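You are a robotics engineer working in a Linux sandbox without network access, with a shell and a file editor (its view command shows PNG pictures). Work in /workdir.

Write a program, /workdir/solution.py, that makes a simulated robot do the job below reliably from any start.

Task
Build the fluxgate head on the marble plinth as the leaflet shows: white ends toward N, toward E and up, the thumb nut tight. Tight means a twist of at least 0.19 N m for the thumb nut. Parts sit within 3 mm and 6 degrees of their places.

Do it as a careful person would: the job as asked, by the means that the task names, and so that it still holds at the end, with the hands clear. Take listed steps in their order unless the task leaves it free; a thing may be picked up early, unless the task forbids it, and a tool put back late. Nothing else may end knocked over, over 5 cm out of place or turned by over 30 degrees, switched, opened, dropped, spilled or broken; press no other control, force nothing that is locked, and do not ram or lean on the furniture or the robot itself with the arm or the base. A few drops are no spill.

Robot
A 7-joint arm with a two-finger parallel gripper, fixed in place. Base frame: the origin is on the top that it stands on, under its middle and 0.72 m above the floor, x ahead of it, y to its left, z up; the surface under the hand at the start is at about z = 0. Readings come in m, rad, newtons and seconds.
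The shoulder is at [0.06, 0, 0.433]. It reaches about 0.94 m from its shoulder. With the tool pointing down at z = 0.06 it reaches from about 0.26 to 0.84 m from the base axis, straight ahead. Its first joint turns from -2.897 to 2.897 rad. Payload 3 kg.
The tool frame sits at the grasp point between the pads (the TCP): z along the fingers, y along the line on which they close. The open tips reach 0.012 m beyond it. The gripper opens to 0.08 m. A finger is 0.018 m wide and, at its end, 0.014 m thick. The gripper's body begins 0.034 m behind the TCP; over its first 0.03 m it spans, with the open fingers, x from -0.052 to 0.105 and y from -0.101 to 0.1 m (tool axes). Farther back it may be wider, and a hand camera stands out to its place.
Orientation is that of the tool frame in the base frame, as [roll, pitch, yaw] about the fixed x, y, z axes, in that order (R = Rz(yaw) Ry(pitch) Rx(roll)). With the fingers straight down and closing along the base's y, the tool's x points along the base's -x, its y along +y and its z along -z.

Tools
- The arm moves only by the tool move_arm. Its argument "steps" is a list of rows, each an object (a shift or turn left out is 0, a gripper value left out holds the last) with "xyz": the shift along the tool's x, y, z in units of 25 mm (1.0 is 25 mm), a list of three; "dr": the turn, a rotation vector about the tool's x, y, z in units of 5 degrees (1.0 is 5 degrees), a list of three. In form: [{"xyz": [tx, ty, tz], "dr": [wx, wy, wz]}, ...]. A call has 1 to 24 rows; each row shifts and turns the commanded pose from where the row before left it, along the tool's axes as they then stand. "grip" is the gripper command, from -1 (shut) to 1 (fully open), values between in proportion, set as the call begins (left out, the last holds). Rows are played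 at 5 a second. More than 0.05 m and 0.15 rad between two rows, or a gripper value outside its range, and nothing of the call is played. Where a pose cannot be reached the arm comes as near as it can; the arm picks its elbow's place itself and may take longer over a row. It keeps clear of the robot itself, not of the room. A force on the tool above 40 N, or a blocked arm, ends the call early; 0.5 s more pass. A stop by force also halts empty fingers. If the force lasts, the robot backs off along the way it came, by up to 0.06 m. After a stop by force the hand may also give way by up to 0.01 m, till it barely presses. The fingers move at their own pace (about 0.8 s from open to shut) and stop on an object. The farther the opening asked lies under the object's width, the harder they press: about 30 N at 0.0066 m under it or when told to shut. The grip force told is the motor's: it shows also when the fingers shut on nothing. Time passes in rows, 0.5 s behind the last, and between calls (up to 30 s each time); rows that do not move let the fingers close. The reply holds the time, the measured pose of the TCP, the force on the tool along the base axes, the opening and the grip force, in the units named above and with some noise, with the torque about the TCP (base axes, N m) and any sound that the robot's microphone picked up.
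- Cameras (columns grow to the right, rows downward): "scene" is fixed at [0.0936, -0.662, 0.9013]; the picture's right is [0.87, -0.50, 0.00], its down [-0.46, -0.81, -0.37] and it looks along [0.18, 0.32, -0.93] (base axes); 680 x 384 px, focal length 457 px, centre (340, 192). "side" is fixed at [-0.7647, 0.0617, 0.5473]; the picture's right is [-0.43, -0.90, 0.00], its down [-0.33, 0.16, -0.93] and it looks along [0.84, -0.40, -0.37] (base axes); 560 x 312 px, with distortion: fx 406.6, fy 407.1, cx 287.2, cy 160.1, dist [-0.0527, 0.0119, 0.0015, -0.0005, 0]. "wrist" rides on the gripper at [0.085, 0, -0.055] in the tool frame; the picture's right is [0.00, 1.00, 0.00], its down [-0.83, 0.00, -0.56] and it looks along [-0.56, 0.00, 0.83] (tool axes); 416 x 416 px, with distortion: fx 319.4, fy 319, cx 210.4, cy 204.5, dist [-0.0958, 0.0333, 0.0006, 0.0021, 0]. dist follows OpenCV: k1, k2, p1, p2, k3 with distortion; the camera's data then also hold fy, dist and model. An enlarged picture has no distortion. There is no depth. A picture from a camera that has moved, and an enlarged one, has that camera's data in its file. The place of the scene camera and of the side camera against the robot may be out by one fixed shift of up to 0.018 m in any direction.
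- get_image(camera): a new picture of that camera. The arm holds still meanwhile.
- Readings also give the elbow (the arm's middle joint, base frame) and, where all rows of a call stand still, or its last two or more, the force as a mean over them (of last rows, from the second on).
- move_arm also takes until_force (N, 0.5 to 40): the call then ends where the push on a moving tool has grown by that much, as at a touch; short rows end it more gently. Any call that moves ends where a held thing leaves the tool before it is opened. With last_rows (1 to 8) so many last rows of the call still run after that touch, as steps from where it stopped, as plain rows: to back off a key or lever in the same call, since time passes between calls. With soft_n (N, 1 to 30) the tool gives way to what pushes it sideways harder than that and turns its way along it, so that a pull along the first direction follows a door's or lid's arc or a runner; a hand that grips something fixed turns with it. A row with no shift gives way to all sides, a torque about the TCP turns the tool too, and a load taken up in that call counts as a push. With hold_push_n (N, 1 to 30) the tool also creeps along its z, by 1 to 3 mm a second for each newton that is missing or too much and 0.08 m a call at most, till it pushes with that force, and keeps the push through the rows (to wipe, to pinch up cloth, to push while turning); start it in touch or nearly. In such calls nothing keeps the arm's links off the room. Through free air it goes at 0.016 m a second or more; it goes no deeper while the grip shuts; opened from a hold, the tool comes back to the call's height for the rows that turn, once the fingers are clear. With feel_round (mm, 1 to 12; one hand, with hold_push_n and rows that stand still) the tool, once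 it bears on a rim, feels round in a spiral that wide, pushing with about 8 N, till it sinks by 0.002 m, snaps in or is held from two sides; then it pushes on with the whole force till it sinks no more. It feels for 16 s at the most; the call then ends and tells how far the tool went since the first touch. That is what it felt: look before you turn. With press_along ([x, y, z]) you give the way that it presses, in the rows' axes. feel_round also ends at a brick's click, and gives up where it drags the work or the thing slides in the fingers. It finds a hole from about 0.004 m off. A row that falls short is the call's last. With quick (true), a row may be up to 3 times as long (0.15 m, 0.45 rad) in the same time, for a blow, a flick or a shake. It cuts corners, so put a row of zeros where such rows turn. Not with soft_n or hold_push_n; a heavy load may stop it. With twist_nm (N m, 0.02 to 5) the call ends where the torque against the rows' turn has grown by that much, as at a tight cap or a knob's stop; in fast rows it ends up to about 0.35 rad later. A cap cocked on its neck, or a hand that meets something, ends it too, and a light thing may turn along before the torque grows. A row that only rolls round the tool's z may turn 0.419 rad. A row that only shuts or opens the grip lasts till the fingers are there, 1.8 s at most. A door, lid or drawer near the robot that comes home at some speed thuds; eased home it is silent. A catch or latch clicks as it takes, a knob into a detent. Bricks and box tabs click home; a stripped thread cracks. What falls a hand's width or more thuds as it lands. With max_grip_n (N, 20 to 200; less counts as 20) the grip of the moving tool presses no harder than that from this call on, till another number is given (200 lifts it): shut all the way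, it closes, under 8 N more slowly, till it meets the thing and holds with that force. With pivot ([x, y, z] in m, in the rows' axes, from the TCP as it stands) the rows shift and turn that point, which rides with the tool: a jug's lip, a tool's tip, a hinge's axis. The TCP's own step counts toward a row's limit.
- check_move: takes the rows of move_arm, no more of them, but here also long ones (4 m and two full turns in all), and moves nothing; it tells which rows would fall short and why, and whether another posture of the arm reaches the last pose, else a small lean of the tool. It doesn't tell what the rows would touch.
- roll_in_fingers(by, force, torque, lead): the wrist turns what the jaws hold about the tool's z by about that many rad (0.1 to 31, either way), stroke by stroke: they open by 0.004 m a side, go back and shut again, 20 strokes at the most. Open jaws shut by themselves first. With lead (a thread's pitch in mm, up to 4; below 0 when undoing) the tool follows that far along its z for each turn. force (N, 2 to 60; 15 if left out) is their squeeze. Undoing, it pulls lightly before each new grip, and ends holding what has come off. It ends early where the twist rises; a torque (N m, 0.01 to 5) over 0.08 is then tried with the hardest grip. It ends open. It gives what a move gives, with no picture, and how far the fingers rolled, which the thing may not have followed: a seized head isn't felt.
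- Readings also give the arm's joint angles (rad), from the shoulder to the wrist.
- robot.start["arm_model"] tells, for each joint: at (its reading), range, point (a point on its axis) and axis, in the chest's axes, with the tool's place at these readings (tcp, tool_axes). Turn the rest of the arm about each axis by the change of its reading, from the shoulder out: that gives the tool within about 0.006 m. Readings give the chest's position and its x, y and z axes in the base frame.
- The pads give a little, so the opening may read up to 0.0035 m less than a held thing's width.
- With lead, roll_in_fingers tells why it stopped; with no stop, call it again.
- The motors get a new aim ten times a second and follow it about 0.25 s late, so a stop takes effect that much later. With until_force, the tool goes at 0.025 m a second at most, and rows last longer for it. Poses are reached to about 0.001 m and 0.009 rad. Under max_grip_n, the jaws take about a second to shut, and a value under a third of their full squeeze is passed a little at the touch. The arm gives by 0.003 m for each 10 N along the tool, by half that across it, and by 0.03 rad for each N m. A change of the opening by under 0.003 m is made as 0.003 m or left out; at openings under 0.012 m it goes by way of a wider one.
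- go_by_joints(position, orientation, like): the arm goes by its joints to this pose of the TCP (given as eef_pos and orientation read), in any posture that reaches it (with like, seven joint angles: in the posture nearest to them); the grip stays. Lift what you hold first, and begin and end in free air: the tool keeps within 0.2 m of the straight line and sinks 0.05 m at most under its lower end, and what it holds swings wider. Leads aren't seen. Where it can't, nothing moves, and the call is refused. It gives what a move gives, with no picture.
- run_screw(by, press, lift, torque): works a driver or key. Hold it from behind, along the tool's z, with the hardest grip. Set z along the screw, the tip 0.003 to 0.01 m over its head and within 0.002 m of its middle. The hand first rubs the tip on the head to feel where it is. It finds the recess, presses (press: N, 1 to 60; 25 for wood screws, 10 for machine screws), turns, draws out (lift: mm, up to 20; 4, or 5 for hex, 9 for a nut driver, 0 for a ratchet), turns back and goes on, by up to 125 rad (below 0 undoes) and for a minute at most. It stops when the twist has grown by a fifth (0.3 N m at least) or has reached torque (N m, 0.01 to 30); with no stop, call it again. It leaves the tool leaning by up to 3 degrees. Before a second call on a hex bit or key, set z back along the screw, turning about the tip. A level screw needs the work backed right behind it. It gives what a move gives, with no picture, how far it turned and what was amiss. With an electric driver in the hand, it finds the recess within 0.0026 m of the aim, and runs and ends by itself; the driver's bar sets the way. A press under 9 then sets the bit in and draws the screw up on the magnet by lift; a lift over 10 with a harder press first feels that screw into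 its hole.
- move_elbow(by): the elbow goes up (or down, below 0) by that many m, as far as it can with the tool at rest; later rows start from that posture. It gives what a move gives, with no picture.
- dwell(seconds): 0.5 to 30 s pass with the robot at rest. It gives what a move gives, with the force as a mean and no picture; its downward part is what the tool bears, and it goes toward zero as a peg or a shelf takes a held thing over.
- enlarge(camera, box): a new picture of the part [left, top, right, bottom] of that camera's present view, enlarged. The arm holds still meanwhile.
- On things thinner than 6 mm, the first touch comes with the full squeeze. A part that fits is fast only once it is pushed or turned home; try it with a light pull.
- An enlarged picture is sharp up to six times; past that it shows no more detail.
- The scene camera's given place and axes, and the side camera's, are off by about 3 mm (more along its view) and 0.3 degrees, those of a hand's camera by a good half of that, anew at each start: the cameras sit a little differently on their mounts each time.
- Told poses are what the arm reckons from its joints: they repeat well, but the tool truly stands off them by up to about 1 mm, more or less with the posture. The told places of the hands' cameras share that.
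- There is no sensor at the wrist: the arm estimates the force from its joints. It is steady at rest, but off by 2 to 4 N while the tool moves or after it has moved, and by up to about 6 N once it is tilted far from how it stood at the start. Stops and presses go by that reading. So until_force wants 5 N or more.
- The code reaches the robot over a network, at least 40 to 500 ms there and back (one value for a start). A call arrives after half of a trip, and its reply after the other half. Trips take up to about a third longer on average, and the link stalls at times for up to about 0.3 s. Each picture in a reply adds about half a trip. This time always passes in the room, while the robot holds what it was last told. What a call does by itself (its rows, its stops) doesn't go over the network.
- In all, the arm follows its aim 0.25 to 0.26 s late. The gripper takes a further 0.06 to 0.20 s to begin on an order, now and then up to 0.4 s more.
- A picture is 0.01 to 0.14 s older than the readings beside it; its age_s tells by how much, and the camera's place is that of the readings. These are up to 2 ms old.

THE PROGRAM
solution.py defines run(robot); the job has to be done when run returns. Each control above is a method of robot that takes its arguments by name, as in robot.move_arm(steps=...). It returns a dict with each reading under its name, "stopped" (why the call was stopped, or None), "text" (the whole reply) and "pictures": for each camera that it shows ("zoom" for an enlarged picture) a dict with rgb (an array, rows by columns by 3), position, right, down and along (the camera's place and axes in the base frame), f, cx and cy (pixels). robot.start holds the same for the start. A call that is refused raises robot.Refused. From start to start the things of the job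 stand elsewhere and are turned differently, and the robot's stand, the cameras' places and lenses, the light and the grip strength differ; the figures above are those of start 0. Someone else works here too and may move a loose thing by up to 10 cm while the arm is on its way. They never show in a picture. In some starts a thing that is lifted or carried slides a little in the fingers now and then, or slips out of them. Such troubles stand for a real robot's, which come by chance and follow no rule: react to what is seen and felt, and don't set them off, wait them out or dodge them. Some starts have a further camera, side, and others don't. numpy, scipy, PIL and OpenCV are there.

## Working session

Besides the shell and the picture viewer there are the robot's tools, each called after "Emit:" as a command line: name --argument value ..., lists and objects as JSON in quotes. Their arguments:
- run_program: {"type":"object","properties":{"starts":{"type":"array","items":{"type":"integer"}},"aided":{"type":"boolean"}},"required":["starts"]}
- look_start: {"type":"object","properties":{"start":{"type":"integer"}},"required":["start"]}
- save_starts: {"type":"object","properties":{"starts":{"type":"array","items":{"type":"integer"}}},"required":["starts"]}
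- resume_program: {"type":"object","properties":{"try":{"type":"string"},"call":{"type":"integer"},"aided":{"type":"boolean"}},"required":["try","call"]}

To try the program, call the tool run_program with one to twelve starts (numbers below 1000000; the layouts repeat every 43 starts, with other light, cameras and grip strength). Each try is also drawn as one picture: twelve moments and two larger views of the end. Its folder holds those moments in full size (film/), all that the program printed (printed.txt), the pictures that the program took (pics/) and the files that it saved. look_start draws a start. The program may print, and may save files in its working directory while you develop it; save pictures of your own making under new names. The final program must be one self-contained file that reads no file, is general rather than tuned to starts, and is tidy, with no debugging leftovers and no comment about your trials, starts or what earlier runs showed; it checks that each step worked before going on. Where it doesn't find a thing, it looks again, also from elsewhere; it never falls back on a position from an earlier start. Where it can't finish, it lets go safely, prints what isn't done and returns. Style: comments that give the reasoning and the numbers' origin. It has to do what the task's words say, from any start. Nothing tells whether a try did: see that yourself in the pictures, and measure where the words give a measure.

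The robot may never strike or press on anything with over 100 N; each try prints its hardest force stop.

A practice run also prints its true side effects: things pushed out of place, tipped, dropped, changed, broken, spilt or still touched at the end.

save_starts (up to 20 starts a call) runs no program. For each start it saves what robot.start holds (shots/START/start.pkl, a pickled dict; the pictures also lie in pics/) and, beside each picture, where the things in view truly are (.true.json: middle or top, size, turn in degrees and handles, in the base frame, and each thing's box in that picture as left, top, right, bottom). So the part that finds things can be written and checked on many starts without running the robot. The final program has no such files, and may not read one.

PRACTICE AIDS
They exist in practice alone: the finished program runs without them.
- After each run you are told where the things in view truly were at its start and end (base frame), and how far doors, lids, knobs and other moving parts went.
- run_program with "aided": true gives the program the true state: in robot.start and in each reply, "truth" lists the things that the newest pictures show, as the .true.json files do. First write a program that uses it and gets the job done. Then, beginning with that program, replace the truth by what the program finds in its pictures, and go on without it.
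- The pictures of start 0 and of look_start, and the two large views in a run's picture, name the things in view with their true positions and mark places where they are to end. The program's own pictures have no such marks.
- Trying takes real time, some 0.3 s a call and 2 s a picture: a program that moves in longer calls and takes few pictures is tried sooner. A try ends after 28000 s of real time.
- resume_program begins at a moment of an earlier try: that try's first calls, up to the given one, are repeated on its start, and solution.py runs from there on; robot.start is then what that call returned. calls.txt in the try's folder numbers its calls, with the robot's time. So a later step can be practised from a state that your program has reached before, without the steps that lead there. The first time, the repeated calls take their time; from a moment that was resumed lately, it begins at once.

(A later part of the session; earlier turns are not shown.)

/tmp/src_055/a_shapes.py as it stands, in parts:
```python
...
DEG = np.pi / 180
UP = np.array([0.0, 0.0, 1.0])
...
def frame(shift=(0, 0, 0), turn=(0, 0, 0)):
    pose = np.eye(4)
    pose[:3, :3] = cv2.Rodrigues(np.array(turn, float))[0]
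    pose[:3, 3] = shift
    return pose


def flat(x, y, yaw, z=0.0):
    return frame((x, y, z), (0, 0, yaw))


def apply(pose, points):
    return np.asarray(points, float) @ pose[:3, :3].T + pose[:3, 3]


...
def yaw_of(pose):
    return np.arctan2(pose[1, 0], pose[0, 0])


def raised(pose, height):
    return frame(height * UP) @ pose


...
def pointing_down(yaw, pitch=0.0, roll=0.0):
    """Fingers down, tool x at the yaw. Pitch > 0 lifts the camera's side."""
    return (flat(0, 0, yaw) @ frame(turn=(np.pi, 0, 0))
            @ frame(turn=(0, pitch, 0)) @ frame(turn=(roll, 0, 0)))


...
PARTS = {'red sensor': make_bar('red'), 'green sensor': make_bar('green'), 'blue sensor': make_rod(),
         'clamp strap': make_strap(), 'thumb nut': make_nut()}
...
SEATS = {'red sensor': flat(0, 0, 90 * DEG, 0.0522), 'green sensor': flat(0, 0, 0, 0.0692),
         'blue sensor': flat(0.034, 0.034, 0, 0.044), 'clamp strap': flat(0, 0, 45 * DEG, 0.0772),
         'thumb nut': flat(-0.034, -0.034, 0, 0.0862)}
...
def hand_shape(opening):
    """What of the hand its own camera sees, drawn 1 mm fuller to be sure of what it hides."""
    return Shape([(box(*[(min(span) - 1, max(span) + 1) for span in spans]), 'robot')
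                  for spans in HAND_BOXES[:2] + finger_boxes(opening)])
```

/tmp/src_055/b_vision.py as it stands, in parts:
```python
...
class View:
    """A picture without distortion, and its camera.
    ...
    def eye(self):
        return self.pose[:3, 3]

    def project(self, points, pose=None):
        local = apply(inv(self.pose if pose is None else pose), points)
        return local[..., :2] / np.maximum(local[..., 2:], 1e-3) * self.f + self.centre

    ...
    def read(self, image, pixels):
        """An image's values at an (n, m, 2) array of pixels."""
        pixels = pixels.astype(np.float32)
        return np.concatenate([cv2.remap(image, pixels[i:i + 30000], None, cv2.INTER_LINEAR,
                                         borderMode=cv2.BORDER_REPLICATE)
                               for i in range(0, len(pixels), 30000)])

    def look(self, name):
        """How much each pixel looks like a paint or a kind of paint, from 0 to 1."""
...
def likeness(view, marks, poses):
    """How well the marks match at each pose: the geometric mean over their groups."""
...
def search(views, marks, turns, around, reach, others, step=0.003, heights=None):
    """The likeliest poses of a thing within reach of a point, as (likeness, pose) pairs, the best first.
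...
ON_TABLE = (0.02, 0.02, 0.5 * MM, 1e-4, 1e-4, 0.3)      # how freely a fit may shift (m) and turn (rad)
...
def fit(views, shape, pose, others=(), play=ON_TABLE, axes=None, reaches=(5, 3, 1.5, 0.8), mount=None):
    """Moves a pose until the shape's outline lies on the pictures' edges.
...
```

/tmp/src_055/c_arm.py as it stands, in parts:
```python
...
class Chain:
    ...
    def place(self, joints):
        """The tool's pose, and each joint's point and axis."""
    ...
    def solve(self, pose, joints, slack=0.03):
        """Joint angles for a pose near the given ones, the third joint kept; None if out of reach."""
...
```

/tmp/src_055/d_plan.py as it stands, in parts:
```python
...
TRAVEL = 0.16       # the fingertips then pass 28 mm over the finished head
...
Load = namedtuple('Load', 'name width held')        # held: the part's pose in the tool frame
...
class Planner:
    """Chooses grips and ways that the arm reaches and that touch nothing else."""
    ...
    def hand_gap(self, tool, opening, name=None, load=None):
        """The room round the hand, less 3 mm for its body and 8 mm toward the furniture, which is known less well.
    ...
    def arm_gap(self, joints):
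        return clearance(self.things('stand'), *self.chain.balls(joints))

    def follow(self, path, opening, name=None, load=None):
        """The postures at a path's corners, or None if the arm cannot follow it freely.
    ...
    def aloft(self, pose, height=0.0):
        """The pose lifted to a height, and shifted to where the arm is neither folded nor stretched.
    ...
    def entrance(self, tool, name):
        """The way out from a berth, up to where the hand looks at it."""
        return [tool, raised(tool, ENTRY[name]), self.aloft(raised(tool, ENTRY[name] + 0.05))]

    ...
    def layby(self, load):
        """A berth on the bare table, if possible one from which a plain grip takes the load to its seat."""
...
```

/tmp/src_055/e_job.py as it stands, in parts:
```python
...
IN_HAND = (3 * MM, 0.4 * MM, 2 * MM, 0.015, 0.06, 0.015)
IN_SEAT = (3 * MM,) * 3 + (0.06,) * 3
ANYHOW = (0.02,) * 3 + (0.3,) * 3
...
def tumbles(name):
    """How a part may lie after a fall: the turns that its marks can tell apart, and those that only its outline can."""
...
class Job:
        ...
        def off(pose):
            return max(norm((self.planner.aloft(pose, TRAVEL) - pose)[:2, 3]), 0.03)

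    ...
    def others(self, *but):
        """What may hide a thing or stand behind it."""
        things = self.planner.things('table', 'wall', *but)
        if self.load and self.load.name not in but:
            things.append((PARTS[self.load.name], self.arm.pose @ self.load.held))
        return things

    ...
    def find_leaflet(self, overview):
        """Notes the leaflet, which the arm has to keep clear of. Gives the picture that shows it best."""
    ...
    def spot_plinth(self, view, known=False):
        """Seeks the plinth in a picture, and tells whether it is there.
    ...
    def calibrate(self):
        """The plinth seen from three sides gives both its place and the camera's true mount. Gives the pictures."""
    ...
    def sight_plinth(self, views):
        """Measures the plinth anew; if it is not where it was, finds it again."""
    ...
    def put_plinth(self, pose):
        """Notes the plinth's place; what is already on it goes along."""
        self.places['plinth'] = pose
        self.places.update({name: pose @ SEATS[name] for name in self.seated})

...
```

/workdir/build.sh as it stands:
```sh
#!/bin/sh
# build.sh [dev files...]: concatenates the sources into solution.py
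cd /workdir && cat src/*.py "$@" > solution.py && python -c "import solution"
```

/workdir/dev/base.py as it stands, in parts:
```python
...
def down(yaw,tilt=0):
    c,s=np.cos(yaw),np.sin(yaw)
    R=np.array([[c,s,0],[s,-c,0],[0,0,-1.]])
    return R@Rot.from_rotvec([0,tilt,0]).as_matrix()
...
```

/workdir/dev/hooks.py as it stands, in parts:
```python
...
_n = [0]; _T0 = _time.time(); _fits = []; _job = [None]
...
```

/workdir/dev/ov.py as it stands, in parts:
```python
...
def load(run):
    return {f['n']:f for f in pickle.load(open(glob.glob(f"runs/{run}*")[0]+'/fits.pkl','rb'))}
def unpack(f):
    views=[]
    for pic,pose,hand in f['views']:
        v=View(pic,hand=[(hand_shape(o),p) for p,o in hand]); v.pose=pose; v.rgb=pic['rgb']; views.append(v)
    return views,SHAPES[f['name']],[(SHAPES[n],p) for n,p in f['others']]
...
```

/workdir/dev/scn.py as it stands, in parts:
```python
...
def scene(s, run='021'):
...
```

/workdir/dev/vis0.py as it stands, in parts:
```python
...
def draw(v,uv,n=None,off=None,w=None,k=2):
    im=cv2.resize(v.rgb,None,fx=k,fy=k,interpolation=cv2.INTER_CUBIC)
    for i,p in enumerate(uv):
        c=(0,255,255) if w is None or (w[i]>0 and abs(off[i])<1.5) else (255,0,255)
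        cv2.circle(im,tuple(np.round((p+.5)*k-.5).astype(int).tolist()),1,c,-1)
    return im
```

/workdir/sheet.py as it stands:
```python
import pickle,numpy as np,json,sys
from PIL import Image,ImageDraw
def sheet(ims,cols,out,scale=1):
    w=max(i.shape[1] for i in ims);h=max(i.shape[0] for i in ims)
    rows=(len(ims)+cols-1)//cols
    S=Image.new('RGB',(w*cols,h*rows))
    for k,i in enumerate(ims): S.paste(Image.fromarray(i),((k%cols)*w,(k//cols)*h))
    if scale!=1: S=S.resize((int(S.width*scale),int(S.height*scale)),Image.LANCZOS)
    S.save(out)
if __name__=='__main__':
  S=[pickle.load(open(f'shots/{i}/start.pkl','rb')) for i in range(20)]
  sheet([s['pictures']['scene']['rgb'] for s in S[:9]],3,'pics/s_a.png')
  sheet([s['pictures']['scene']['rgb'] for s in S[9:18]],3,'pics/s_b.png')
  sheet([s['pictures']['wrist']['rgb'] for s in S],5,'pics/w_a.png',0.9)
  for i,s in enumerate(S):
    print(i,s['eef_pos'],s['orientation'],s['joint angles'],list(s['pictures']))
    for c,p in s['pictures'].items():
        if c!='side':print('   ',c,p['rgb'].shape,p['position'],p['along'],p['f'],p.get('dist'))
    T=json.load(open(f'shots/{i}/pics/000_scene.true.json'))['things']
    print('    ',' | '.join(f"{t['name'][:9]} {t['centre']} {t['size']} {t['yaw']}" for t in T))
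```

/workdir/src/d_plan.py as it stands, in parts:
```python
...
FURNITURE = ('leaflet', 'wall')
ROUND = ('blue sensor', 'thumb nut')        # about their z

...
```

View /workdir/pics/v.png

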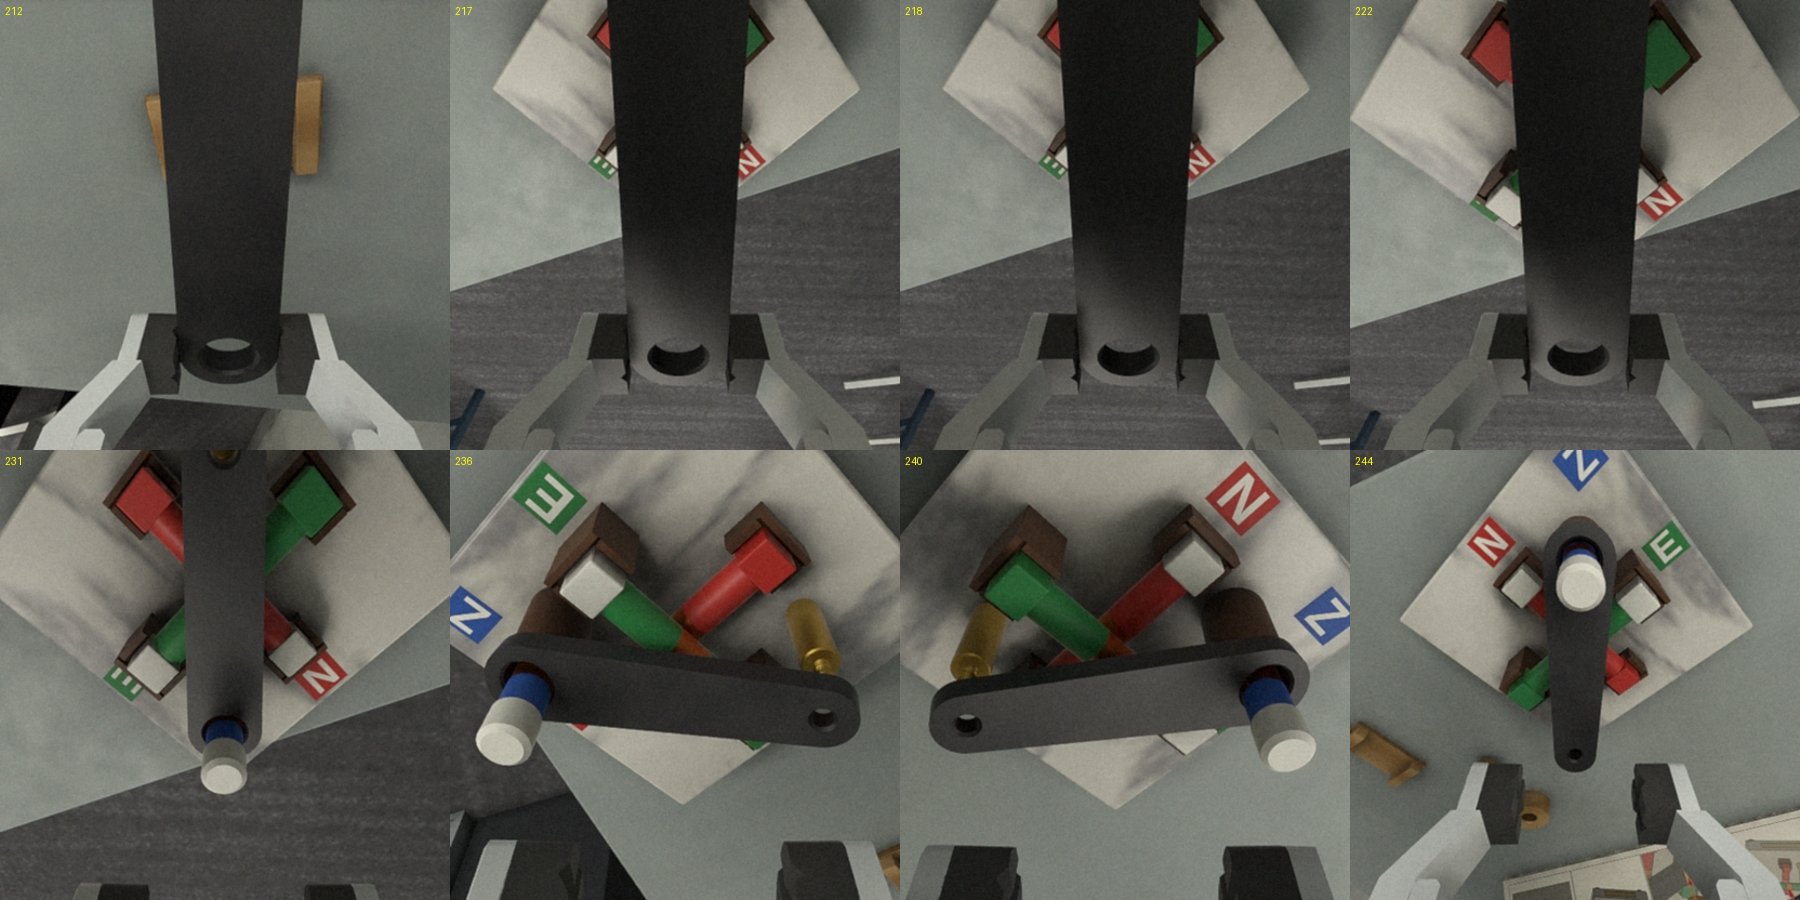

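Emit:
save_starts --starts '[255,287]'

```text
shots/255: start.pkl, pics/000_scene.true.json, pics/000_wrist.true.json, pics/000_side.true.json
shots/287: start.pkl, pics/000_scene.true.json, pics/000_wrist.true.json, pics/000_side.true.json
```

```bash
cd /workdir && ls runs/055_start255/pics | grep png | tail -8; cat runs/055_start255/pics/$(ls runs/055_start255/pics | grep json | tail -1); cat dev/ov.py
```

```text
204_zoom.png
207_zoom.png
208_zoom.png
219_zoom.png
220_zoom.png
224_zoom.png
229_zoom.png
237_zoom.png
{"position": [0.64, -0.3787, 0.1032], "right": [-0.8667, -0.499, 0.0034], "down": [-0.2607, 0.4586, 0.8496], "along": [-0.4254, 0.7353, -0.5275], "f": 606.1, "cx": 204.8, "cy": 18.2, "age_s": 0.041}"""overlay recorded fits: python dev/ov.py RUN n n n"""
import sys,pickle,glob,time; sys.path[:0]=['dev','.']
exec(''.join(open(f).read() for f in sorted(glob.glob('src/*.py'))))
import sheet
def load(run):
    return {f['n']:f for f in pickle.load(open(glob.glob(f"runs/{run}*")[0]+'/fits.pkl','rb'))}
def unpack(f):
    views=[]
    for pic,pose,hand in f['views']:
        v=View(pic,hand=[(hand_shape(o),p) for p,o in hand]); v.pose=pose; v.rgb=pic['rgb']; views.append(v)
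    return views,SHAPES[f['name']],[(SHAPES[n],p) for n,p in f['others']]
def draw(v,shape,pose,others,k=1.5):
    im=cv2.resize(v.rgb,None,fx=k,fy=k,interpolation=cv2.INTER_CUBIC)
    pts,px,ac,st=outline(v,shape,pose,others)
    if len(pts):
        grain=norm(apply(pose,shape.middle)-v.eye)/v.f/MM
        off,cl=find_edges(v,px,ac,st,max(3,round(.8/grain)))
        for p,o,c in zip(px,off,cl):
            col=(255,0,255) if c==0 else (0,255,0) if abs(o*grain)<max(.4,grain) else (255,255,0)
            cv2.circle(im,tuple(np.round(((p+.5)*k-.5)*8).astype(int)),8,col,-1,cv2.LINE_AA,3)
    return im
if __name__=='__main__':
    F=load(sys.argv[1]); ims=[]
    for a in sys.argv[2:]:
        n,*sel=a.split(':'); f=F[int(n)]; views,shape,others=unpack(f)
        for j,v in enumerate(views):
            if not sel or str(j) in sel: ims.append(draw(v,shape,f['result'][0],others))
    sheet.sheet(ims,min(3,len(ims)),'pics/v.png')
```

```bash
cd /workdir && cat > dev/off.py <<'E'
"""offline replay of a run from its saved pictures"""
import sys,pickle,glob,time,json; sys.path[:0]=['dev','.']
exec(open('dev/ov.py').read().split("if __name__")[0])
from PIL import Image
class R:
    class Refused(Exception): pass
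def job_of(s):
    r=R(); r.start=pickle.load(open(f'shots/{s}/start.pkl','rb')); return Job(r)
def pic(run,n):
    f=glob.glob(f'runs/{run}/pics/{n:03d}_*.png')[0]
    d=json.load(open(f[:-3]+'json')); d['rgb']=np.array(Image.open(f).convert('RGB')); return d
def view(job,run,n,opening=0.08):
    p=pic(run,n); v=View(p); tool=v.told@inv(job.eye.place)
    v=View(p,job.eye.mount,[(hand_shape(opening),tool)]); v.rgb=p['rgb']; v.tool=tool; return v
def P(T): return f'{(T[:3,3]*1e3).round(1).tolist()} yaw {yaw_of(T)/DEG:.1f} tilt {np.degrees(np.arccos(min(1,abs(T[2,2])))):.1f}'
E
cat > /tmp/t255.py <<'E'
exec(open('dev/off.py').read())
run='055_start255'; job=job_of(255)
print([f[-13:] for f in sorted(glob.glob(f'runs/{run}/pics/*.png'))[:10]])
sc=View(pic(run,int(sorted(glob.glob(f'runs/{run}/pics/*scene.png'))[1][-13:-10])))
print(job.spot_plinth(sc)); job.find_leaflet(sc)
job.seated[:]=list(PARTS)[:4]; job.put_plinth(job.places['plinth'])
job.places['block']=flat(.47,-.321,0)
for k,v in job.places.items(): print(k,P(v))
for n in (224,229,237): print(n,P(view(job,run,n).tool))
pickle.dump((job.places,view(job,run,237).tool,view(job,run,220).tool),open('/tmp/s255.pkl','wb'))
E
python /tmp/t255.py
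```

```text
['000_scene.png', '/000_side.png', '000_wrist.png', '003_scene.png', '/008_zoom.png', '/012_zoom.png', '/016_zoom.png', '020_scene.png', '/027_zoom.png', '/033_zoom.png']
True
table [0.0, 0.0, 0.0] yaw 0.0 tilt 0.0
stand [0.0, 0.0, 0.0] yaw 0.0 tilt 0.0
plinth [329.5, -408.2, 0.0] yaw -40.5 tilt 0.0
leaflet [419.8, -57.3, 0.0] yaw -42.0 tilt 0.0
wall [419.8, -57.3, 0.0] yaw -42.0 tilt 0.0
red sensor [329.5, -408.2, 52.2] yaw 49.5 tilt 0.0
green sensor [329.5, -408.2, 69.2] yaw -40.5 tilt 0.0
blue sensor [377.4, -404.5, 44.0] yaw -40.5 tilt 0.0
clamp strap [329.5, -408.2, 77.2] yaw 4.5 tilt 0.0
block [470.0, -321.0, 0.0] yaw 0.0 tilt 0.0
224 [594.6, -299.7, 86.1] yaw -59.9 tilt 24.0
229 [583.4, -282.0, 41.0] yaw -59.9 tilt 23.6
237 [589.2, -292.5, 87.8] yaw -60.1 tilt 23.9
```

```bash
cd /workdir && cat > /tmp/t255b.py <<'E'
exec(open('dev/off.py').read())
job=job_of(255); pl,tool,prev=pickle.load(open('/tmp/s255.pkl','rb')); job.places.update(pl)
job.seated[:]=list(PARTS)[:4]; job.put_plinth(flat(.341,-.407,-40.5*DEG))
arm,Pn=job.arm,job.planner
for dx,yaw in ((0,-43),(0.003,-42),(0.003,-43)):
  job.places['leaflet']=job.places['wall']=flat(.428+dx,-.058,yaw*DEG)
  arm.pose=tool; 
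  post=Pn.follow([tool],0.026,'thumb nut'); print('post',post)
  arm.joints=post[0]
  held=inv(pointing_down(-60*DEG,-24*DEG)); held[:3,3]=-held[:3,:3]@(0.0085*UP)
  load=Load('thumb nut',.0258,held)
  t=Pn.layby(load); print('layby',P(t)); way=Pn.entrance(t,'thumb nut')
  for height in TRAVEL+np.array([0,.06,.12,.2]):
    up=Pn.aloft(tool,height); start=arm.chain.solve(up,arm.joints,slack=-.2); down=Pn.follow([*way,Pn.aloft(way[-1],height)],.0258,'thumb nut')
    print(height,P(up),start is not None,down is not None)
    if start is not None and down is not None:
        L=np.linspace(start,down[-1],25); print(start.round(2),down[-1].round(2))
        print(' hand',[round(Pn.hand_gap(arm.chain.place(j)[0],.0258,'thumb nut',load)*1e3) for j in L]); print(' arm ',[round(Pn.arm_gap(j)*1e3) for j in L])
E
python /tmp/t255b.py
```

```text
post [array([-0.55396297,  0.89816233,  0.        ,  1.58957171,  0.22002028,
        1.03827349, -2.7955546 ])]
layby [516.3, -359.2, 15.1] yaw -60.1 tilt 24.0
0.16 [589.2, -292.5, 160.0] yaw -60.1 tilt 23.9 True True
[-0.56  0.75  0.    1.64  0.21  1.13 -2.78] [-0.71  0.7   0.    1.73  0.15  1.11 -2.89]
 hand [34, 38, 42, 46, 47, 48, 49, 50, 50, 50, 50, 50, 50, 50, 50, 50, 50, 50, 50, 50, 50, 50, 50, 50, 50]
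 arm  [50, 50, 50, 50, 50, 50, 50, 50, 50, 50, 50, 50, 50, 50, 50, 50, 50, 50, 50, 50, 50, 50, 50, 50, 50]
0.22 [589.2, -292.5, 220.0] yaw -60.1 tilt 23.9 True True
[-0.56  0.64  0.    1.66  0.2   1.22 -2.76] [-0.71  0.59  0.    1.74  0.15  1.21 -2.88]
 hand [50, 50, 50, 50, 50, 50, 50, 50, 50, 50, 50, 50, 50, 50, 50, 50, 50, 50, 50, 50, 50, 50, 50, 50, 50]
 arm  [50, 50, 50, 50, 50, 50, 50, 50, 50, 50, 50, 50, 50, 50, 50, 50, 50, 50, 50, 50, 50, 50, 50, 50, 50]
0.28 [589.2, -292.5, 280.0] yaw -60.1 tilt 23.9 True True
[-0.56  0.55  0.    1.64  0.19  1.33 -2.74] [-0.71  0.5   0.    1.72  0.14  1.32 -2.86]
 hand [50, 50, 50, 50, 50, 50, 50, 50, 50, 50, 50, 50, 50, 50, 50, 50, 50, 50, 50, 50, 50, 50, 50, 50, 50]
 arm  [50, 50, 50, 50, 50, 50, 50, 50, 50, 50, 50, 50, 50, 50, 50, 50, 50, 50, 50, 50, 50, 50, 50, 50, 50]
0.36 [589.2, -292.5, 360.0] yaw -60.1 tilt 23.9 True True
[-0.57  0.47  0.    1.56  0.19  1.49 -2.71] [-0.71  0.41  0.    1.65  0.14  1.48 -2.84]
 hand [50, 50, 50, 50, 50, 50, 50, 50, 50, 50, 50, 50, 50, 50, 50, 50, 50, 50, 50, 50, 50, 50, 50, 50, 50]
 arm  [50, 50, 50, 50, 50, 50, 50, 50, 50, 50, 50, 50, 50, 50, 50, 50, 50, 50, 50, 50, 50, 50, 50, 50, 50]
post [array([-0.55396297,  0.89816233,  0.        ,  1.58957171,  0.22002028,
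        1.03827349, -2.7955546 ])]
layby [524.6, -357.6, 15.1] yaw -60.1 tilt 24.0
0.16 [589.2, -292.5, 160.0] yaw -60.1 tilt 23.9 True True
[-0.56  0.75  0.    1.64  0.21  1.13 -2.78] [-0.7   0.71  0.    1.71  0.16  1.12 -2.89]
 hand [40, 44, 44, 45, 47, 47, 50, 50, 50, 50, 50, 50, 50, 50, 50, 50, 50, 50, 50, 50, 50, 50, 50, 50, 50]
 arm  [50, 50, 50, 50, 50, 50, 50, 50, 50, 50, 50, 50, 50, 50, 50, 50, 50, 50, 50, 50, 50, 50, 50, 50, 50]
0.22 [589.2, -292.5, 220.0] yaw -60.1 tilt 23.9 True True
[-0.56  0.64  0.    1.66  0.2   1.22 -2.76] [-0.7   0.61  0.    1.72  0.15  1.22 -2.87]
 hand [50, 50, 50, 50, 50, 50, 50, 50, 50, 50, 50, 50, 50, 50, 50, 50, 50, 50, 50, 50, 50, 50, 50, 50, 50]
 arm  [50, 50, 50, 50, 50, 50, 50, 50, 50, 50, 50, 50, 50, 50, 50, 50, 50, 50, 50, 50, 50, 50, 50, 50, 50]
0.28 [589.2, -292.5, 280.0] yaw -60.1 tilt 23.9 True True
[-0.56  0.55  0.    1.64  0.19  1.33 -2.74] [-0.7   0.51  0.    1.7   0.14  1.33 -2.86]
 hand [50, 50, 50, 50, 50, 50, 50, 50, 50, 50, 50, 50, 50, 50, 50, 50, 50, 50, 50, 50, 50, 50, 50, 50, 50]
 arm  [50, 50, 50, 50, 50, 50, 50, 50, 50, 50, 50, 50, 50, 50, 50, 50, 50, 50, 50, 50, 50, 50, 50, 50, 50]
0.36 [589.2, -292.5, 360.0] yaw -60.1 tilt 23.9 True True
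[-0.57  0.47  0.    1.56  0.19  1.49 -2.71] [-0.7   0.42  0.    1.63  0.14  1.49 -2.83]
 hand [50, 50, 50, 50, 50, 50, 50, 50, 50, 50, 50, 50, 50, 50, 50, 50, 50, 50, 50, 50, 50, 50, 50, 50, 50]
 arm  [50, 50, 50, 50, 50, 50, 50, 50, 50, 50, 50, 50, 50, 50, 50, 50, 50, 50, 50, 50, 50, 50, 50, 50, 50]
post [array([-0.55396297,  0.89816233,  0.        ,  1.58957171,  0.22002028,
        1.03827349, -2.7955546 ])]
layby [519.3, -359.2, 15.1] yaw -60.1 tilt 24.0
0.16 [589.2, -292.5, 160.0] yaw -60.1 tilt 23.9 True True
[-0.56  0.75  0.    1.64  0.21  1.13 -2.78] [-0.7   0.71  0.    1.72  0.15  1.12 -2.89]
 hand [36, 40, 43, 45, 45, 48, 48, 50, 50, 50, 50, 50, 50, 50, 50, 50, 50, 50, 50, 50, 50, 50, 50, 50, 50]
 arm  [50, 50, 50, 50, 50, 50, 50, 50, 50, 50, 50, 50, 50, 50, 50, 50, 50, 50, 50, 50, 50, 50, 50, 50, 50]
0.22 [589.2, -292.5, 220.0] yaw -60.1 tilt 23.9 True True
[-0.56  0.64  0.    1.66  0.2   1.22 -2.76] [-0.71  0.6   0.    1.73  0.15  1.21 -2.88]
 hand [50, 50, 50, 50, 50, 50, 50, 50, 50, 50, 50, 50, 50, 50, 50, 50, 50, 50, 50, 50, 50, 50, 50, 50, 50]
 arm  [50, 50, 50, 50, 50, 50, 50, 50, 50, 50, 50, 50, 50, 50, 50, 50, 50, 50, 50, 50, 50, 50, 50, 50, 50]
0.28 [589.2, -292.5, 280.0] yaw -60.1 tilt 23.9 True True
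[-0.56  0.55  0.    1.64  0.19  1.33 -2.74] [-0.71  0.51  0.    1.71  0.14  1.32 -2.86]
 hand [50, 50, 50, 50, 50, 50, 50, 50, 50, 50, 50, 50, 50, 50, 50, 50, 50, 50, 50, 50, 50, 50, 50, 50, 50]
 arm  [50, 50, 50, 50, 50, 50, 50, 50, 50, 50, 50, 50, 50, 50, 50, 50, 50, 50, 50, 50, 50, 50, 50, 50, 50]
0.36 [589.2, -292.5, 360.0] yaw -60.1 tilt 23.9 True True
[-0.57  0.47  0.    1.56  0.19  1.49 -2.71] [-0.71  0.41  0.    1.64  0.14  1.49 -2.84]
 hand [50, 50, 50, 50, 50, 50, 50, 50, 50, 50, 50, 50, 50, 50, 50, 50, 50, 50, 50, 50, 50, 50, 50, 50, 50]
 arm  [50, 50, 50, 50, 50, 50, 50, 50, 50, 50, 50, 50, 50, 50, 50, 50, 50, 50, 50, 50, 50, 50, 50, 50, 50]
```

```bash
cd /workdir && cat >> dev/hooks.py <<'E'
_route = Planner.route
def _rt(self, way, opening, name=None, load=None):
    try: return _route(self, way, opening, name, load)
    except Setback:
        _pickle.dump((dict(self.places), self.arm.pose, self.arm.joints, way, opening, name, load and tuple(load)), open(f'route{_n[0]}.pkl', 'wb')); print('no route', _n[0]); raise
Planner.route = _rt
E
./build.sh dev/hooks.py; python - <<'E'
import pickle
s=pickle.load(open('/workdir/shots/255/start.pkl','rb')); print(s['arm_model']['range'])
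E
```

```text
[[-2.86234, 2.86234], [-1.72788, 1.72788], [-2.86234, 2.86234], [0.10472, 3.03687], [-2.86234, 2.86234], [-0.57596, 3.12414], [-3.64774, 2.07694]]
```

Emit:
run_program --starts '[255]'

```text
start 255: the program ran to its end; ended at 344 s after 198 calls; force stops 0; side effects: none; picture: runs/057_start255/film.png
truly, at the start (base frame, m): marble plinth middle [0.341, -0.407, 0.05], turned -40.0 degrees; fluxgate sensor middle [0.229, -0.512, 0.008], turned -176.0 degrees; fluxgate sensor middle [0.382, -0.289, 0.008], turned 153.0 degrees; fluxgate sensor middle [0.47, -0.321, 0.043], turned -39.0 degrees; clamp strap middle [0.413, -0.594, 0.019], turned 15.0 degrees; thumb nut middle [0.578, -0.272, 0.007], turned -139.0 degrees; sensor block middle [0.47, -0.321, 0.01], turned -39.0 degrees; leaflet middle [0.428, -0.058, 0.133], turned -43.0 degrees; strap rest middle [0.411, -0.594, 0.007], turned 15.0 degrees
truly, at the end (base frame, m): marble plinth middle [0.341, -0.407, 0.05], turned -40.0 degrees; fluxgate sensor middle [0.341, -0.407, 0.052], turned 50.0 degrees; fluxgate sensor middle [0.34, -0.407, 0.069], turned -40.0 degrees; fluxgate sensor middle [0.389, -0.403, 0.082], turned -48.0 degrees; clamp strap middle [0.342, -0.407, 0.082], turned 5.0 degrees; thumb nut middle [0.59, -0.291, 0.007], turned -138.0 degrees; sensor block middle [0.47, -0.321, 0.01], turned -39.0 degrees; leaflet middle [0.428, -0.058, 0.133], turned -43.0 degrees; strap rest middle [0.411, -0.594, 0.007], turned 15.0 degrees
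Once more: there is no free way for the arm.
Once more: there is no free way for the arm.
Once more: there is no free way for the arm.
Once more: there is no free way for the arm.
Once more: there is no free way for the arm.
Once more: there is no free way for the arm.
Once more: there is no free way for the arm.
Once more: there is no free way for the arm.
Once more: there is no free way for the arm.
Once more: there is no free way for the arm.
Once more: there is no free way for the arm.
Once more: there is no free way for the arm.
Once more: there is no free way for the arm.
Once more: there is no free way for the arm.
Once more: there is no free way for the arm.
Once more: there is no free way for the arm.
Stopped: the thumb nut could not be put in.
Not done: thumb nut.
real 537s
elbow gap 0.171 at (260.8, [-0.57, 0.96, 0.04, 1.63, 0.2, 0.93, -2.79])
```

```bash
cd /workdir && ls runs/057_start255; grep -v '^      q' runs/057_start255/trace.txt | grep -B16 -m1 'no route' | cut -c1-200; cat > /tmp/t255c.py <<'E'
exec(open('dev/off.py').read())
job=job_of(255); arm,Pn=job.arm,job.planner
pl,arm.pose,arm.joints,way,opening,name,load=pickle.load(open(glob.glob('runs/057_start255/route*.pkl')[0],'rb')); load=Load(*load); job.places.update(pl)
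print(P(arm.pose),arm.joints,[P(w) for w in way],P(pl['leaflet']))
for height in TRAVEL+np.array([0,.06,.12,.2]):
    up=Pn.aloft(arm.pose,height); start=arm.chain.solve(up,arm.joints,slack=-.2); down=Pn.follow([*way,Pn.aloft(way[-1],height)],opening,name)
    print(height,P(up),start is not None,down is not None)
    if start is not None and down is not None:
        L=np.linspace(start,down[-1],25); print(start.round(2),down[-1].round(2))
        print(' hand',[round(Pn.hand_gap(arm.chain.place(j)[0],opening,name,load)*1e3) for j in L]); print(' arm ',[round(Pn.arm_gap(j)*1e3) for j in L])
E
python /tmp/t255c.py
```

```text
calls.txt
film
film.png
fits.pkl
pics
printed.txt
route93.pkl
solution.py
trace.txt
play err [-0.6, -0.1, 0.2] t=260.8 [577.7, -272.9, 37.9] yaw -59.9 tilt 23.8 F=[0.5, 0.7, -1.6] w=0.0244 
play err [-0.1, 0.5, 0.3] t=262.4 [589.4, -291.6, 88.2] yaw -59.7 tilt 24.0 F=[1.7, -0.4, -2.6] w=0.0244 
   fit#82 thumb nut share 0.61 [588.7, -289.7, 70.2] yaw 120.6 tilt 0.1 d [-0.6, 1.1, -0.4]
   fit#83 thumb nut share 0.24 [590.0, -291.9, 86.1] yaw 120.6 tilt 2.1 d [1.3, -2.2, -1.1]
   fit#84 thumb nut share 0.17 [603.4, -315.5, 71.7] yaw 120.5 tilt 38.7 d [0.4, -0.9, -2.0]
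   fit#85 thumb nut share 0.12 [592.8, -297.2, 70.0] yaw 120.8 tilt 25.2 d [-0.3, 0.3, 0.8]
   fit#86 thumb nut share 0.17 [598.6, -307.2, 69.7] yaw 120.5 tilt 42.6 d [-1.0, 1.6, -1.9]
   fit#87 thumb nut share 0.26 [598.4, -306.6, 69.2] yaw 120.6 tilt 48.9 d [0.2, -0.3, -1.9]
   fit#88 thumb nut share 0.24 [597.6, -305.2, 68.8] yaw 120.5 tilt 50.4 d [1.4, -2.3, -0.9]
   fit#89 thumb nut share 0.18 [595.1, -301.1, 67.9] yaw 120.6 tilt 55.0 d [0.4, -0.8, -1.3]
   fit#90 thumb nut share 0.18 [590.0, -291.9, 66.2] yaw 120.4 tilt 48.8 d [-0.9, 1.7, -1.6]
   fit#91 thumb nut share 0.18 [590.5, -292.8, 66.4] yaw 120.4 tilt 60.2 d [-0.6, 1.3, -1.1]
   fit#92 thumb nut share 0.32 [587.9, -288.4, 65.2] yaw 120.5 tilt 55.3 d [0.6, -0.8, -0.7]
   fit#93 thumb nut share 0.24 [587.4, -287.5, 64.9] yaw 120.4 tilt 59.8 d [1.6, -2.6, -0.8]
sight_load held [5.49, -0.08, 17.05] x [-0.913, 0.008, 0.408] z [-0.408, -0.003, -0.913]
pick === thumb nut  real 354s
no route 93
[589.5, -291.5, 88.0] yaw -59.7 tilt 24.0 [-0.588  0.897  0.04   1.595  0.192  1.03  -2.786] ['[410.6, -300.7, 17.8] yaw 105.3 tilt 24.1', '[410.6, -300.7, 34.8] yaw 105.3 tilt 24.1', '[410.6, -300.7, 84.8] yaw 105.3 tilt 24.1'] [433.1, -53.6, 0.1] yaw -41.9 tilt 0.0
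0.16 [589.5, -291.5, 160.0] yaw -59.7 tilt 24.0 True True
[-0.59  0.75  0.04  1.65  0.19  1.12 -2.77] [-0.01  0.47 -0.4   2.59  0.9  -0.21  0.05]
 hand [43, 33, 31, 27, 20, 19, 12, 11, 13, 14, 12, 9, 2, -4, -7, -9, -7, -3, 4, 14, 22, 32, 44, 50, 50]
 arm  [50, 50, 50, 50, 50, 50, 50, 49, 47, 44, 43, 41, 40, 40, 40, 40, 41, 42, 43, 44, 46, 48, 50, 50, 50]
0.22 [589.5, -291.5, 220.0] yaw -59.7 tilt 24.0 True False
0.28 [589.5, -291.5, 280.0] yaw -59.7 tilt 24.0 True False
0.36 [589.5, -291.5, 360.0] yaw -59.7 tilt 24.0 True False
```

```bash
cd /workdir && ls runs/055_start287/pics | grep png | sed -n '58,75p' | tr '\n' ' '; sed -n 333,358p src/e_job.py; cat > /tmp/t287.py <<'E'
exec(open('dev/off.py').read())
run='055_start287'; job=job_of(287)
sc=View(pic(run,2)); print(job.spot_plinth(sc)); job.find_leaflet(sc); print(P(job.places['plinth']))
views=[view(job,run,n) for n in (7,11,15)]
job.circle=lambda p: views
job.calibrate(); print(P(job.places['plinth']), job.eye.mount[:3,3])
job.seated[:]=list(PARTS)[:3]; job.put_plinth(flat(.280,-.478,165*DEG))
job.places['leaflet']=job.places['wall']=flat(.579,-.152,yaw_of(job.places['leaflet']))
job.places['block']=flat(.517,-.395,0); job.places['thumb nut']=flat(.480,-.462,0)
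job.sight_plinth([view(job,run,157,.021)]); print(P(job.places['plinth']))
pickle.dump((job.places,job.eye.mount),open('/tmp/s287.pkl','wb'))
E
python /tmp/t287.py
```

```text
240_zoom.png 243_zoom.png 244_zoom.png 248_scene.png 253_zoom.png 256_zoom.png 260_zoom.png 264_zoom.png 267_zoom.png 271_zoom.png 276_zoom.png 279_zoom.png 282_zoom.png 286_zoom.png 290_zoom.png 293_zoom.png 296_zoom.png 300_zoom.png         there = self.match(name, views, plain + [pose @ variant for _, pose in found for variant in variants], ANYHOW)
        for key in HOLDERS.values():
            if key in self.places and norm(self.places[key][:3, 3] - point) < 0.12:
                self.sight_holder(key, views)
        return there

    def sight_holder(self, name, views):
        """Measures the block or the rest anew, for a falling part may have shifted it."""
        shape, old, others = SHAPES[name], self.places[name], self.others(name)
        marks = [mark for mark in shape.marks if mark[0] != 'white']
        found = search(views, marks, headings(all_round(48)), old[:3, 3], 0.07, others)
        guesses = [old] + [pose for _, pose in found[:1]]
        pose, share, _ = max((fit(views, shape, guess, others) for guess in guesses), key=lambda result: result[1])
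        if share > CLEAR:
            self.places[name] = pose

    def find(self, name):
        """Looks over the whole work anew, and examines what may be the part, where it fell, and the plinth."""
        for _ in range(3):
            tried = []
            for view in self.overviews():
                self.spot_plinth(view, known=True)
                self.spot_parts(view)
                plinth = apply(self.places['plinth'], 0.04 * UP)
                clues = [(0.85, self.falls.get(name, plinth)), (0.7, plinth)]
                clues += [(score, apply(pose, PARTS[name].middle))
True
[305.5, -436.2, -0.0] yaw 162.1 tilt 0.0
[310.8, -426.2, 0.0] yaw 162.2 tilt 0.0 [ 0.00106475 -0.00119211 -0.00066551]
[279.8, -478.5, -0.1] yaw 165.2 tilt 0.0
```

```bash
cd /workdir && cat > /tmp/t287b.py <<'E'
exec(open('dev/off.py').read())
run='055_start287'; job=job_of(287); pl,job.eye.mount=pickle.load(open('/tmp/s287.pkl','rb')); job.places.update(pl); job.seated[:]=list(PARTS)[:3]
name='clamp strap'; S=PARTS[name]
for ns in ((253,256,260),(264,267,271),(276,279,282)):
    print(ns,[P(view(job,run,n).tool) for n in ns])
views=[view(job,run,n) for n in (264,267,271)]
seat=pl['plinth']@SEATS[name]; others=job.others(name)
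for g in (seat, raised(seat,.01), seat@frame((0,0,.011),(0,13*DEG,0))):
    pose,share,_=fit(views,S,g,others,ANYHOW); print(P(pose),share)
print([round(likeness(v,S.marks,pose[None])[0],2) for v in views])
for v in views: print([round(float(v.read(v.look(l),v.project(apply(pose,p))[None]).mean()),2) for l,p in S.marks])
turns,variants=tumbles(name); t=time.time()
found=search(views,S.marks,turns,apply(pl['plinth'],.04*UP),.12,others,.004,np.arange(.008,.12,.004)); print(time.time()-t,[(round(s,2),P(p)) for s,p in found])
sheet.sheet([draw(v,S,pose,others,1) for v in views]+[np.dstack([(v.look('black')*255).astype(np.uint8)]*3) for v in views],3,'pics/v.png')
E
python /tmp/t287b.py
```

```text
(253, 256, 260) ['[489.6, -524.0, 165.5] yaw 129.2 tilt 0.2', '[555.8, -539.5, 165.4] yaw 29.3 tilt 0.0', '[486.7, -592.1, 165.5] yaw -130.9 tilt 0.3']
(264, 267, 271) ['[339.0, -465.1, 160.8] yaw 120.6 tilt 0.1', '[401.0, -489.4, 160.0] yaw 20.9 tilt 0.0', '[325.3, -531.3, 159.8] yaw -139.5 tilt 0.3']
(276, 279, 282) ['[263.3, -437.2, 176.0] yaw 114.8 tilt 0.2', '[322.9, -468.9, 175.7] yaw 14.8 tilt 0.1', '[242.6, -502.4, 175.4] yaw -145.4 tilt 0.2']
[278.9, -480.2, 81.9] yaw -149.8 tilt 13.6 0.21316614420062696
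[277.8, -479.4, 88.2] yaw -149.7 tilt 11.5 0.6870748299319728
[277.8, -479.4, 88.2] yaw -149.7 tilt 11.5 0.6942446043165468
[np.float64(0.39), np.float64(0.36), np.float64(0.44)]
[0.0, 0.14, 0.35, 0.86, 0.84, 1.0, 0.61, 0.56]
[0.0, 0.02, 0.04, 0.56, 0.68, 0.53, 0.0, 1.0]
[0.0, 0.26, 0.34, 0.99, 0.83, 1.0, 0.62, 1.0]
10.32291579246521 [(np.float64(0.73), '[287.9, -485.7, 83.5] yaw -139.5 tilt 10.0'), (np.float64(0.72), '[369.7, -495.4, 8.1] yaw 82.5 tilt 7.5'), (np.float64(0.72), '[302.7, -453.6, 90.3] yaw -134.8 tilt 35.0')]
```

View /workdir/pics/v.png

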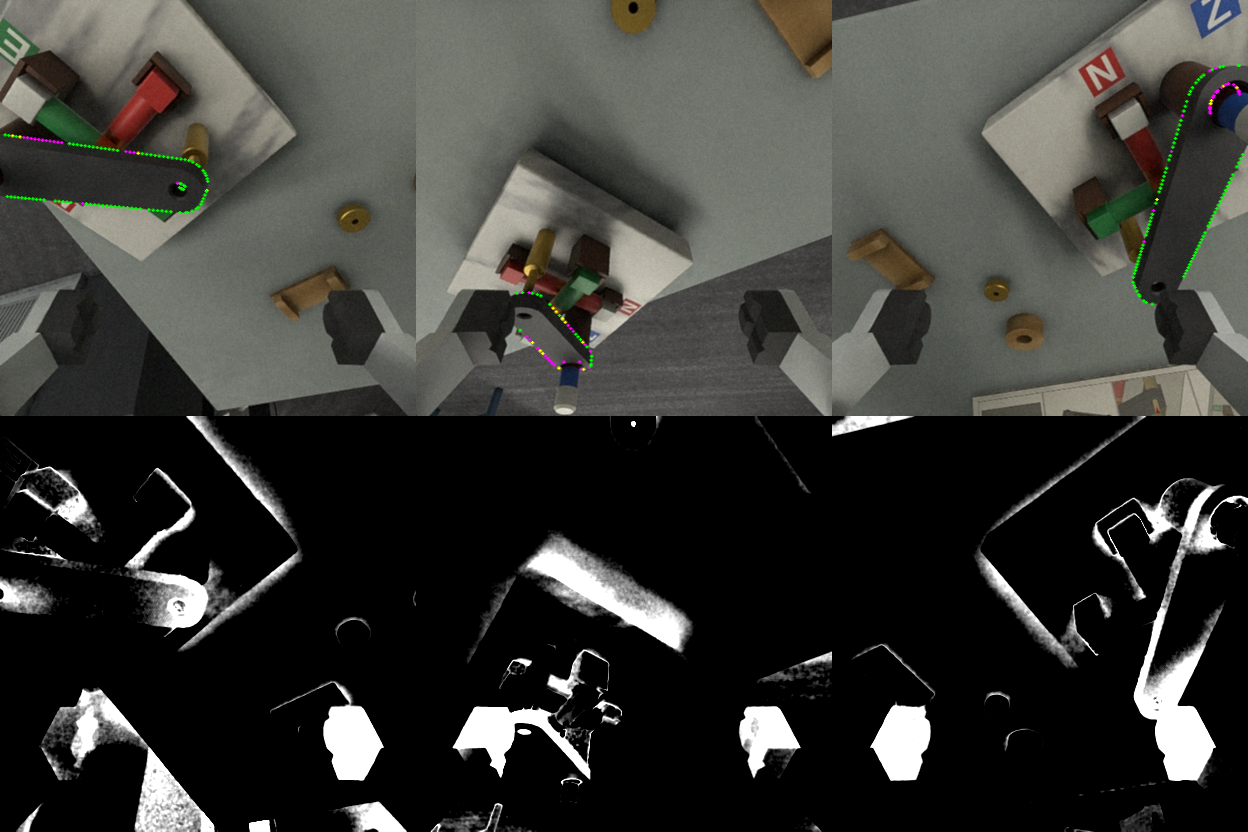

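```bash
cd /workdir && for f in dev/*.py; do [ $f = dev/resume.py ] || echo "$f: $(head -1 $f | cut -c1-130)"; done; ls shots | wc -l; nproc; grep -l "examine === clamp" runs/*/trace.txt | tr '\n' ' '
```

```text
dev/base.py: import numpy as np, time, pickle
dev/chk.py: import pickle,numpy as np,json
dev/drops.py: 
dev/ed.py: class Ed:
dev/exp_head.py: """Builds the fluxgate head on its marble plinth.
dev/hooks.py: 
dev/leaf.py: import sys,pickle,json; sys.path[:0]=['dev','.']
dev/meas.py: import sys,pickle; sys.path[:0]=['dev','.']
dev/meas2.py: import sys,pickle; sys.path[:0]=['dev','.']
dev/meas3.py: import sys,pickle,json; sys.path[:0]=['dev','.']
dev/mkresume.py: """mkresume.py RUN:START:PATTERN[:lost] ...: writes dev/resume.py, which lets a resumed try go on from the first trace line with t
dev/off.py: """offline replay of a run from its saved pictures"""
dev/ov.py: """overlay recorded fits: python dev/ov.py RUN n n n"""
dev/refit.py: """refit the recorded fits with the present code: python dev/refit.py RUN..."""
dev/resume021.py: 
dev/scn.py: """recorded trouble scenes: scene(start) -> arm, places, planner, name"""
dev/slips.py: import glob,re,sys,numpy as np
dev/t_dense.py: exec(open('dev/t_plan.py').read().split("if __name__=='__main__':\n  for i in map")[0])
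dev/t_find.py: import sys,pickle,json,time; sys.path[:0]=['dev','.']
dev/t_flip.py: exec(open('dev/ov.py').read().split("if __name__")[0])
dev/t_gap.py: """least gap to the true leaflet over a run's logged poses: python dev/t_gap.py RUN START"""
dev/t_hand.py: exec(open('dev/t_find.py').read().split("if __name__")[0])
dev/t_leaf.py: exec(open('dev/t_find.py').read().split("if __name__")[0])
dev/t_leaf2.py: exec(open('dev/t_find.py').read().split("if __name__")[0])
dev/t_load.py: import sys; runs=sys.argv[1:]; sys.argv=['x']
dev/t_look.py: import sys; sys.path[:0]=['dev','.']
dev/t_lying.py: exec(open('dev/t_plan.py').read().split("if __name__=='__main__':\n  for i in map")[0].replace("exec(open('dev/t_find.py').read().
dev/t_plan.py: exec(open('dev/t_find.py').read().split("if __name__")[0]+open('src/c_arm.py').read()+open('src/d_plan.py').read())
dev/t_scn.py: exec(open('dev/scn.py').read().split("if __name__")[0])
dev/t_spot.py: import sys,pickle,json,time; sys.path[:0]=['dev','.']
dev/t_wall.py: exec(open('dev/t_plan.py').read().split("if __name__=='__main__':\n  for i in map")[0])
dev/t_why.py: exec(open('dev/t_plan.py').read().split("if __name__=='__main__':\n  for i in map")[0])
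dev/vis0.py: import numpy as np, cv2
dev/x_elbow.py: 
dev/x_leaf.py: 
dev/x_twist.py: 
30
2
runs/021_start43/trace.txt runs/021_start44/trace.txt runs/021_start48/trace.txt runs/021_start51/trace.txt runs/021_start57/trace.txt runs/030_start89/trace.txt runs/030_start90/trace.txt runs/033_start89/trace.txt runs/034_start90/trace.txt runs/047_start132/trace.txt runs/047_start146/trace.txt runs/050_start181/trace.txt runs/051_start94/trace.txt runs/051_start95/trace.txt runs/053_start301/trace.txt 
```

```bash
cd /workdir && cat > /tmp/collect.py <<'E'
exec(open('dev/off.py').read())
out={'head':[],'table':[],'hand':[],'multi':[]}
for d in sorted(glob.glob('runs/05[013]_*')+glob.glob('runs/047_*')):
    try: F=pickle.load(open(d+'/fits.pkl','rb'))
    except Exception: continue
    seen=set()
    for f in F:
        if f['name']!='clamp strap' or f['result'][1]<.62: continue
        play=f['a'][0] if f['a'] else ON_TABLE
        kind={IN_SEAT:'head',ON_TABLE:'table',IN_HAND:'hand',ANYHOW:'multi'}.get(play)
        if kind and kind not in seen: seen.add(kind); f['run']=d; out[kind].append(f)
print({k:len(v) for k,v in out.items()}); pickle.dump(out,open('/tmp/straps.pkl','wb'))
E
python /tmp/collect.py; cat > /tmp/blk.py <<'E'
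exec(open('dev/off.py').read())
from scipy.ndimage import percentile_filter
out=pickle.load(open('/tmp/straps.pkl','rb')); S=PARTS['clamp strap']
def black(self,pct,lo=-.25,hi=-.6,k=1):
    logs = np.log(self.image + 6); light = logs.mean(2)
    tint = (logs[..., 0] - logs[..., 1] / 2 - logs[..., 2] / 2) + 0.866j * (logs[..., 1] - logs[..., 2])
    grey = tint[(np.abs(tint) < 0.3) & (light >= np.median(light))]
    if len(grey): tint = tint - np.median(grey.real) - 1j * np.median(grey.imag)
    window = min(k*0.13 * self.f / max(self.eye[2], 0.05), self.size.min() * 0.8)
    small=cv2.resize(light,None,fx=15/window,fy=15/window,interpolation=cv2.INTER_AREA)
    light=light-cv2.resize(percentile_filter(small,pct,15),tuple(self.size))
    ramp=lambda v,a,b: np.clip((v-a)/(b-a),0,1)
    return (ramp(np.abs(tint),.4,.2)*ramp(light,lo,hi)).astype(np.float32)
if __name__=='__main__':
  for kind,fs in out.items():
    res=[]
    for f in fs:
        for v in unpack(f)[0][:1 if kind!='multi' else 3]:
            row=[likeness(v,S.marks,f['result'][0][None])[0]]
            for a in ((50,),(70,),(80,),(80,-.35,-.7),(90,-.35,-.7)):
                v.looks['black']=black(v,*a); row.append(likeness(v,S.marks,f['result'][0][None])[0])
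            res.append(row)
    print(kind,len(res)); print(np.percentile(res,[0,10,50],axis=0).round(2))
E
python /tmp/blk.py
```

```text
{'head': 42, 'table': 43, 'hand': 43, 'multi': 6}
head 42
[[0.47 0.46 0.7  0.7  0.7  0.7 ]
 [0.73 0.74 0.85 0.81 0.84 0.79]
 [0.86 0.88 0.88 0.87 0.88 0.85]]
table 43
[[0.79 0.84 0.86 0.84 0.86 0.87]
 [0.89 0.89 0.87 0.85 0.89 0.88]
 [0.93 0.93 0.91 0.89 0.93 0.91]]
hand 43
[[0.35 0.34 0.37 0.37 0.37 0.37]
 [0.75 0.73 0.61 0.59 0.61 0.56]
 [0.87 0.88 0.85 0.82 0.84 0.8 ]]
multi 18
[[0.83 0.82 0.82 0.82 0.83 0.82]
 [0.85 0.85 0.88 0.87 0.86 0.89]
 [0.95 0.95 0.95 0.95 0.95 0.95]]
```

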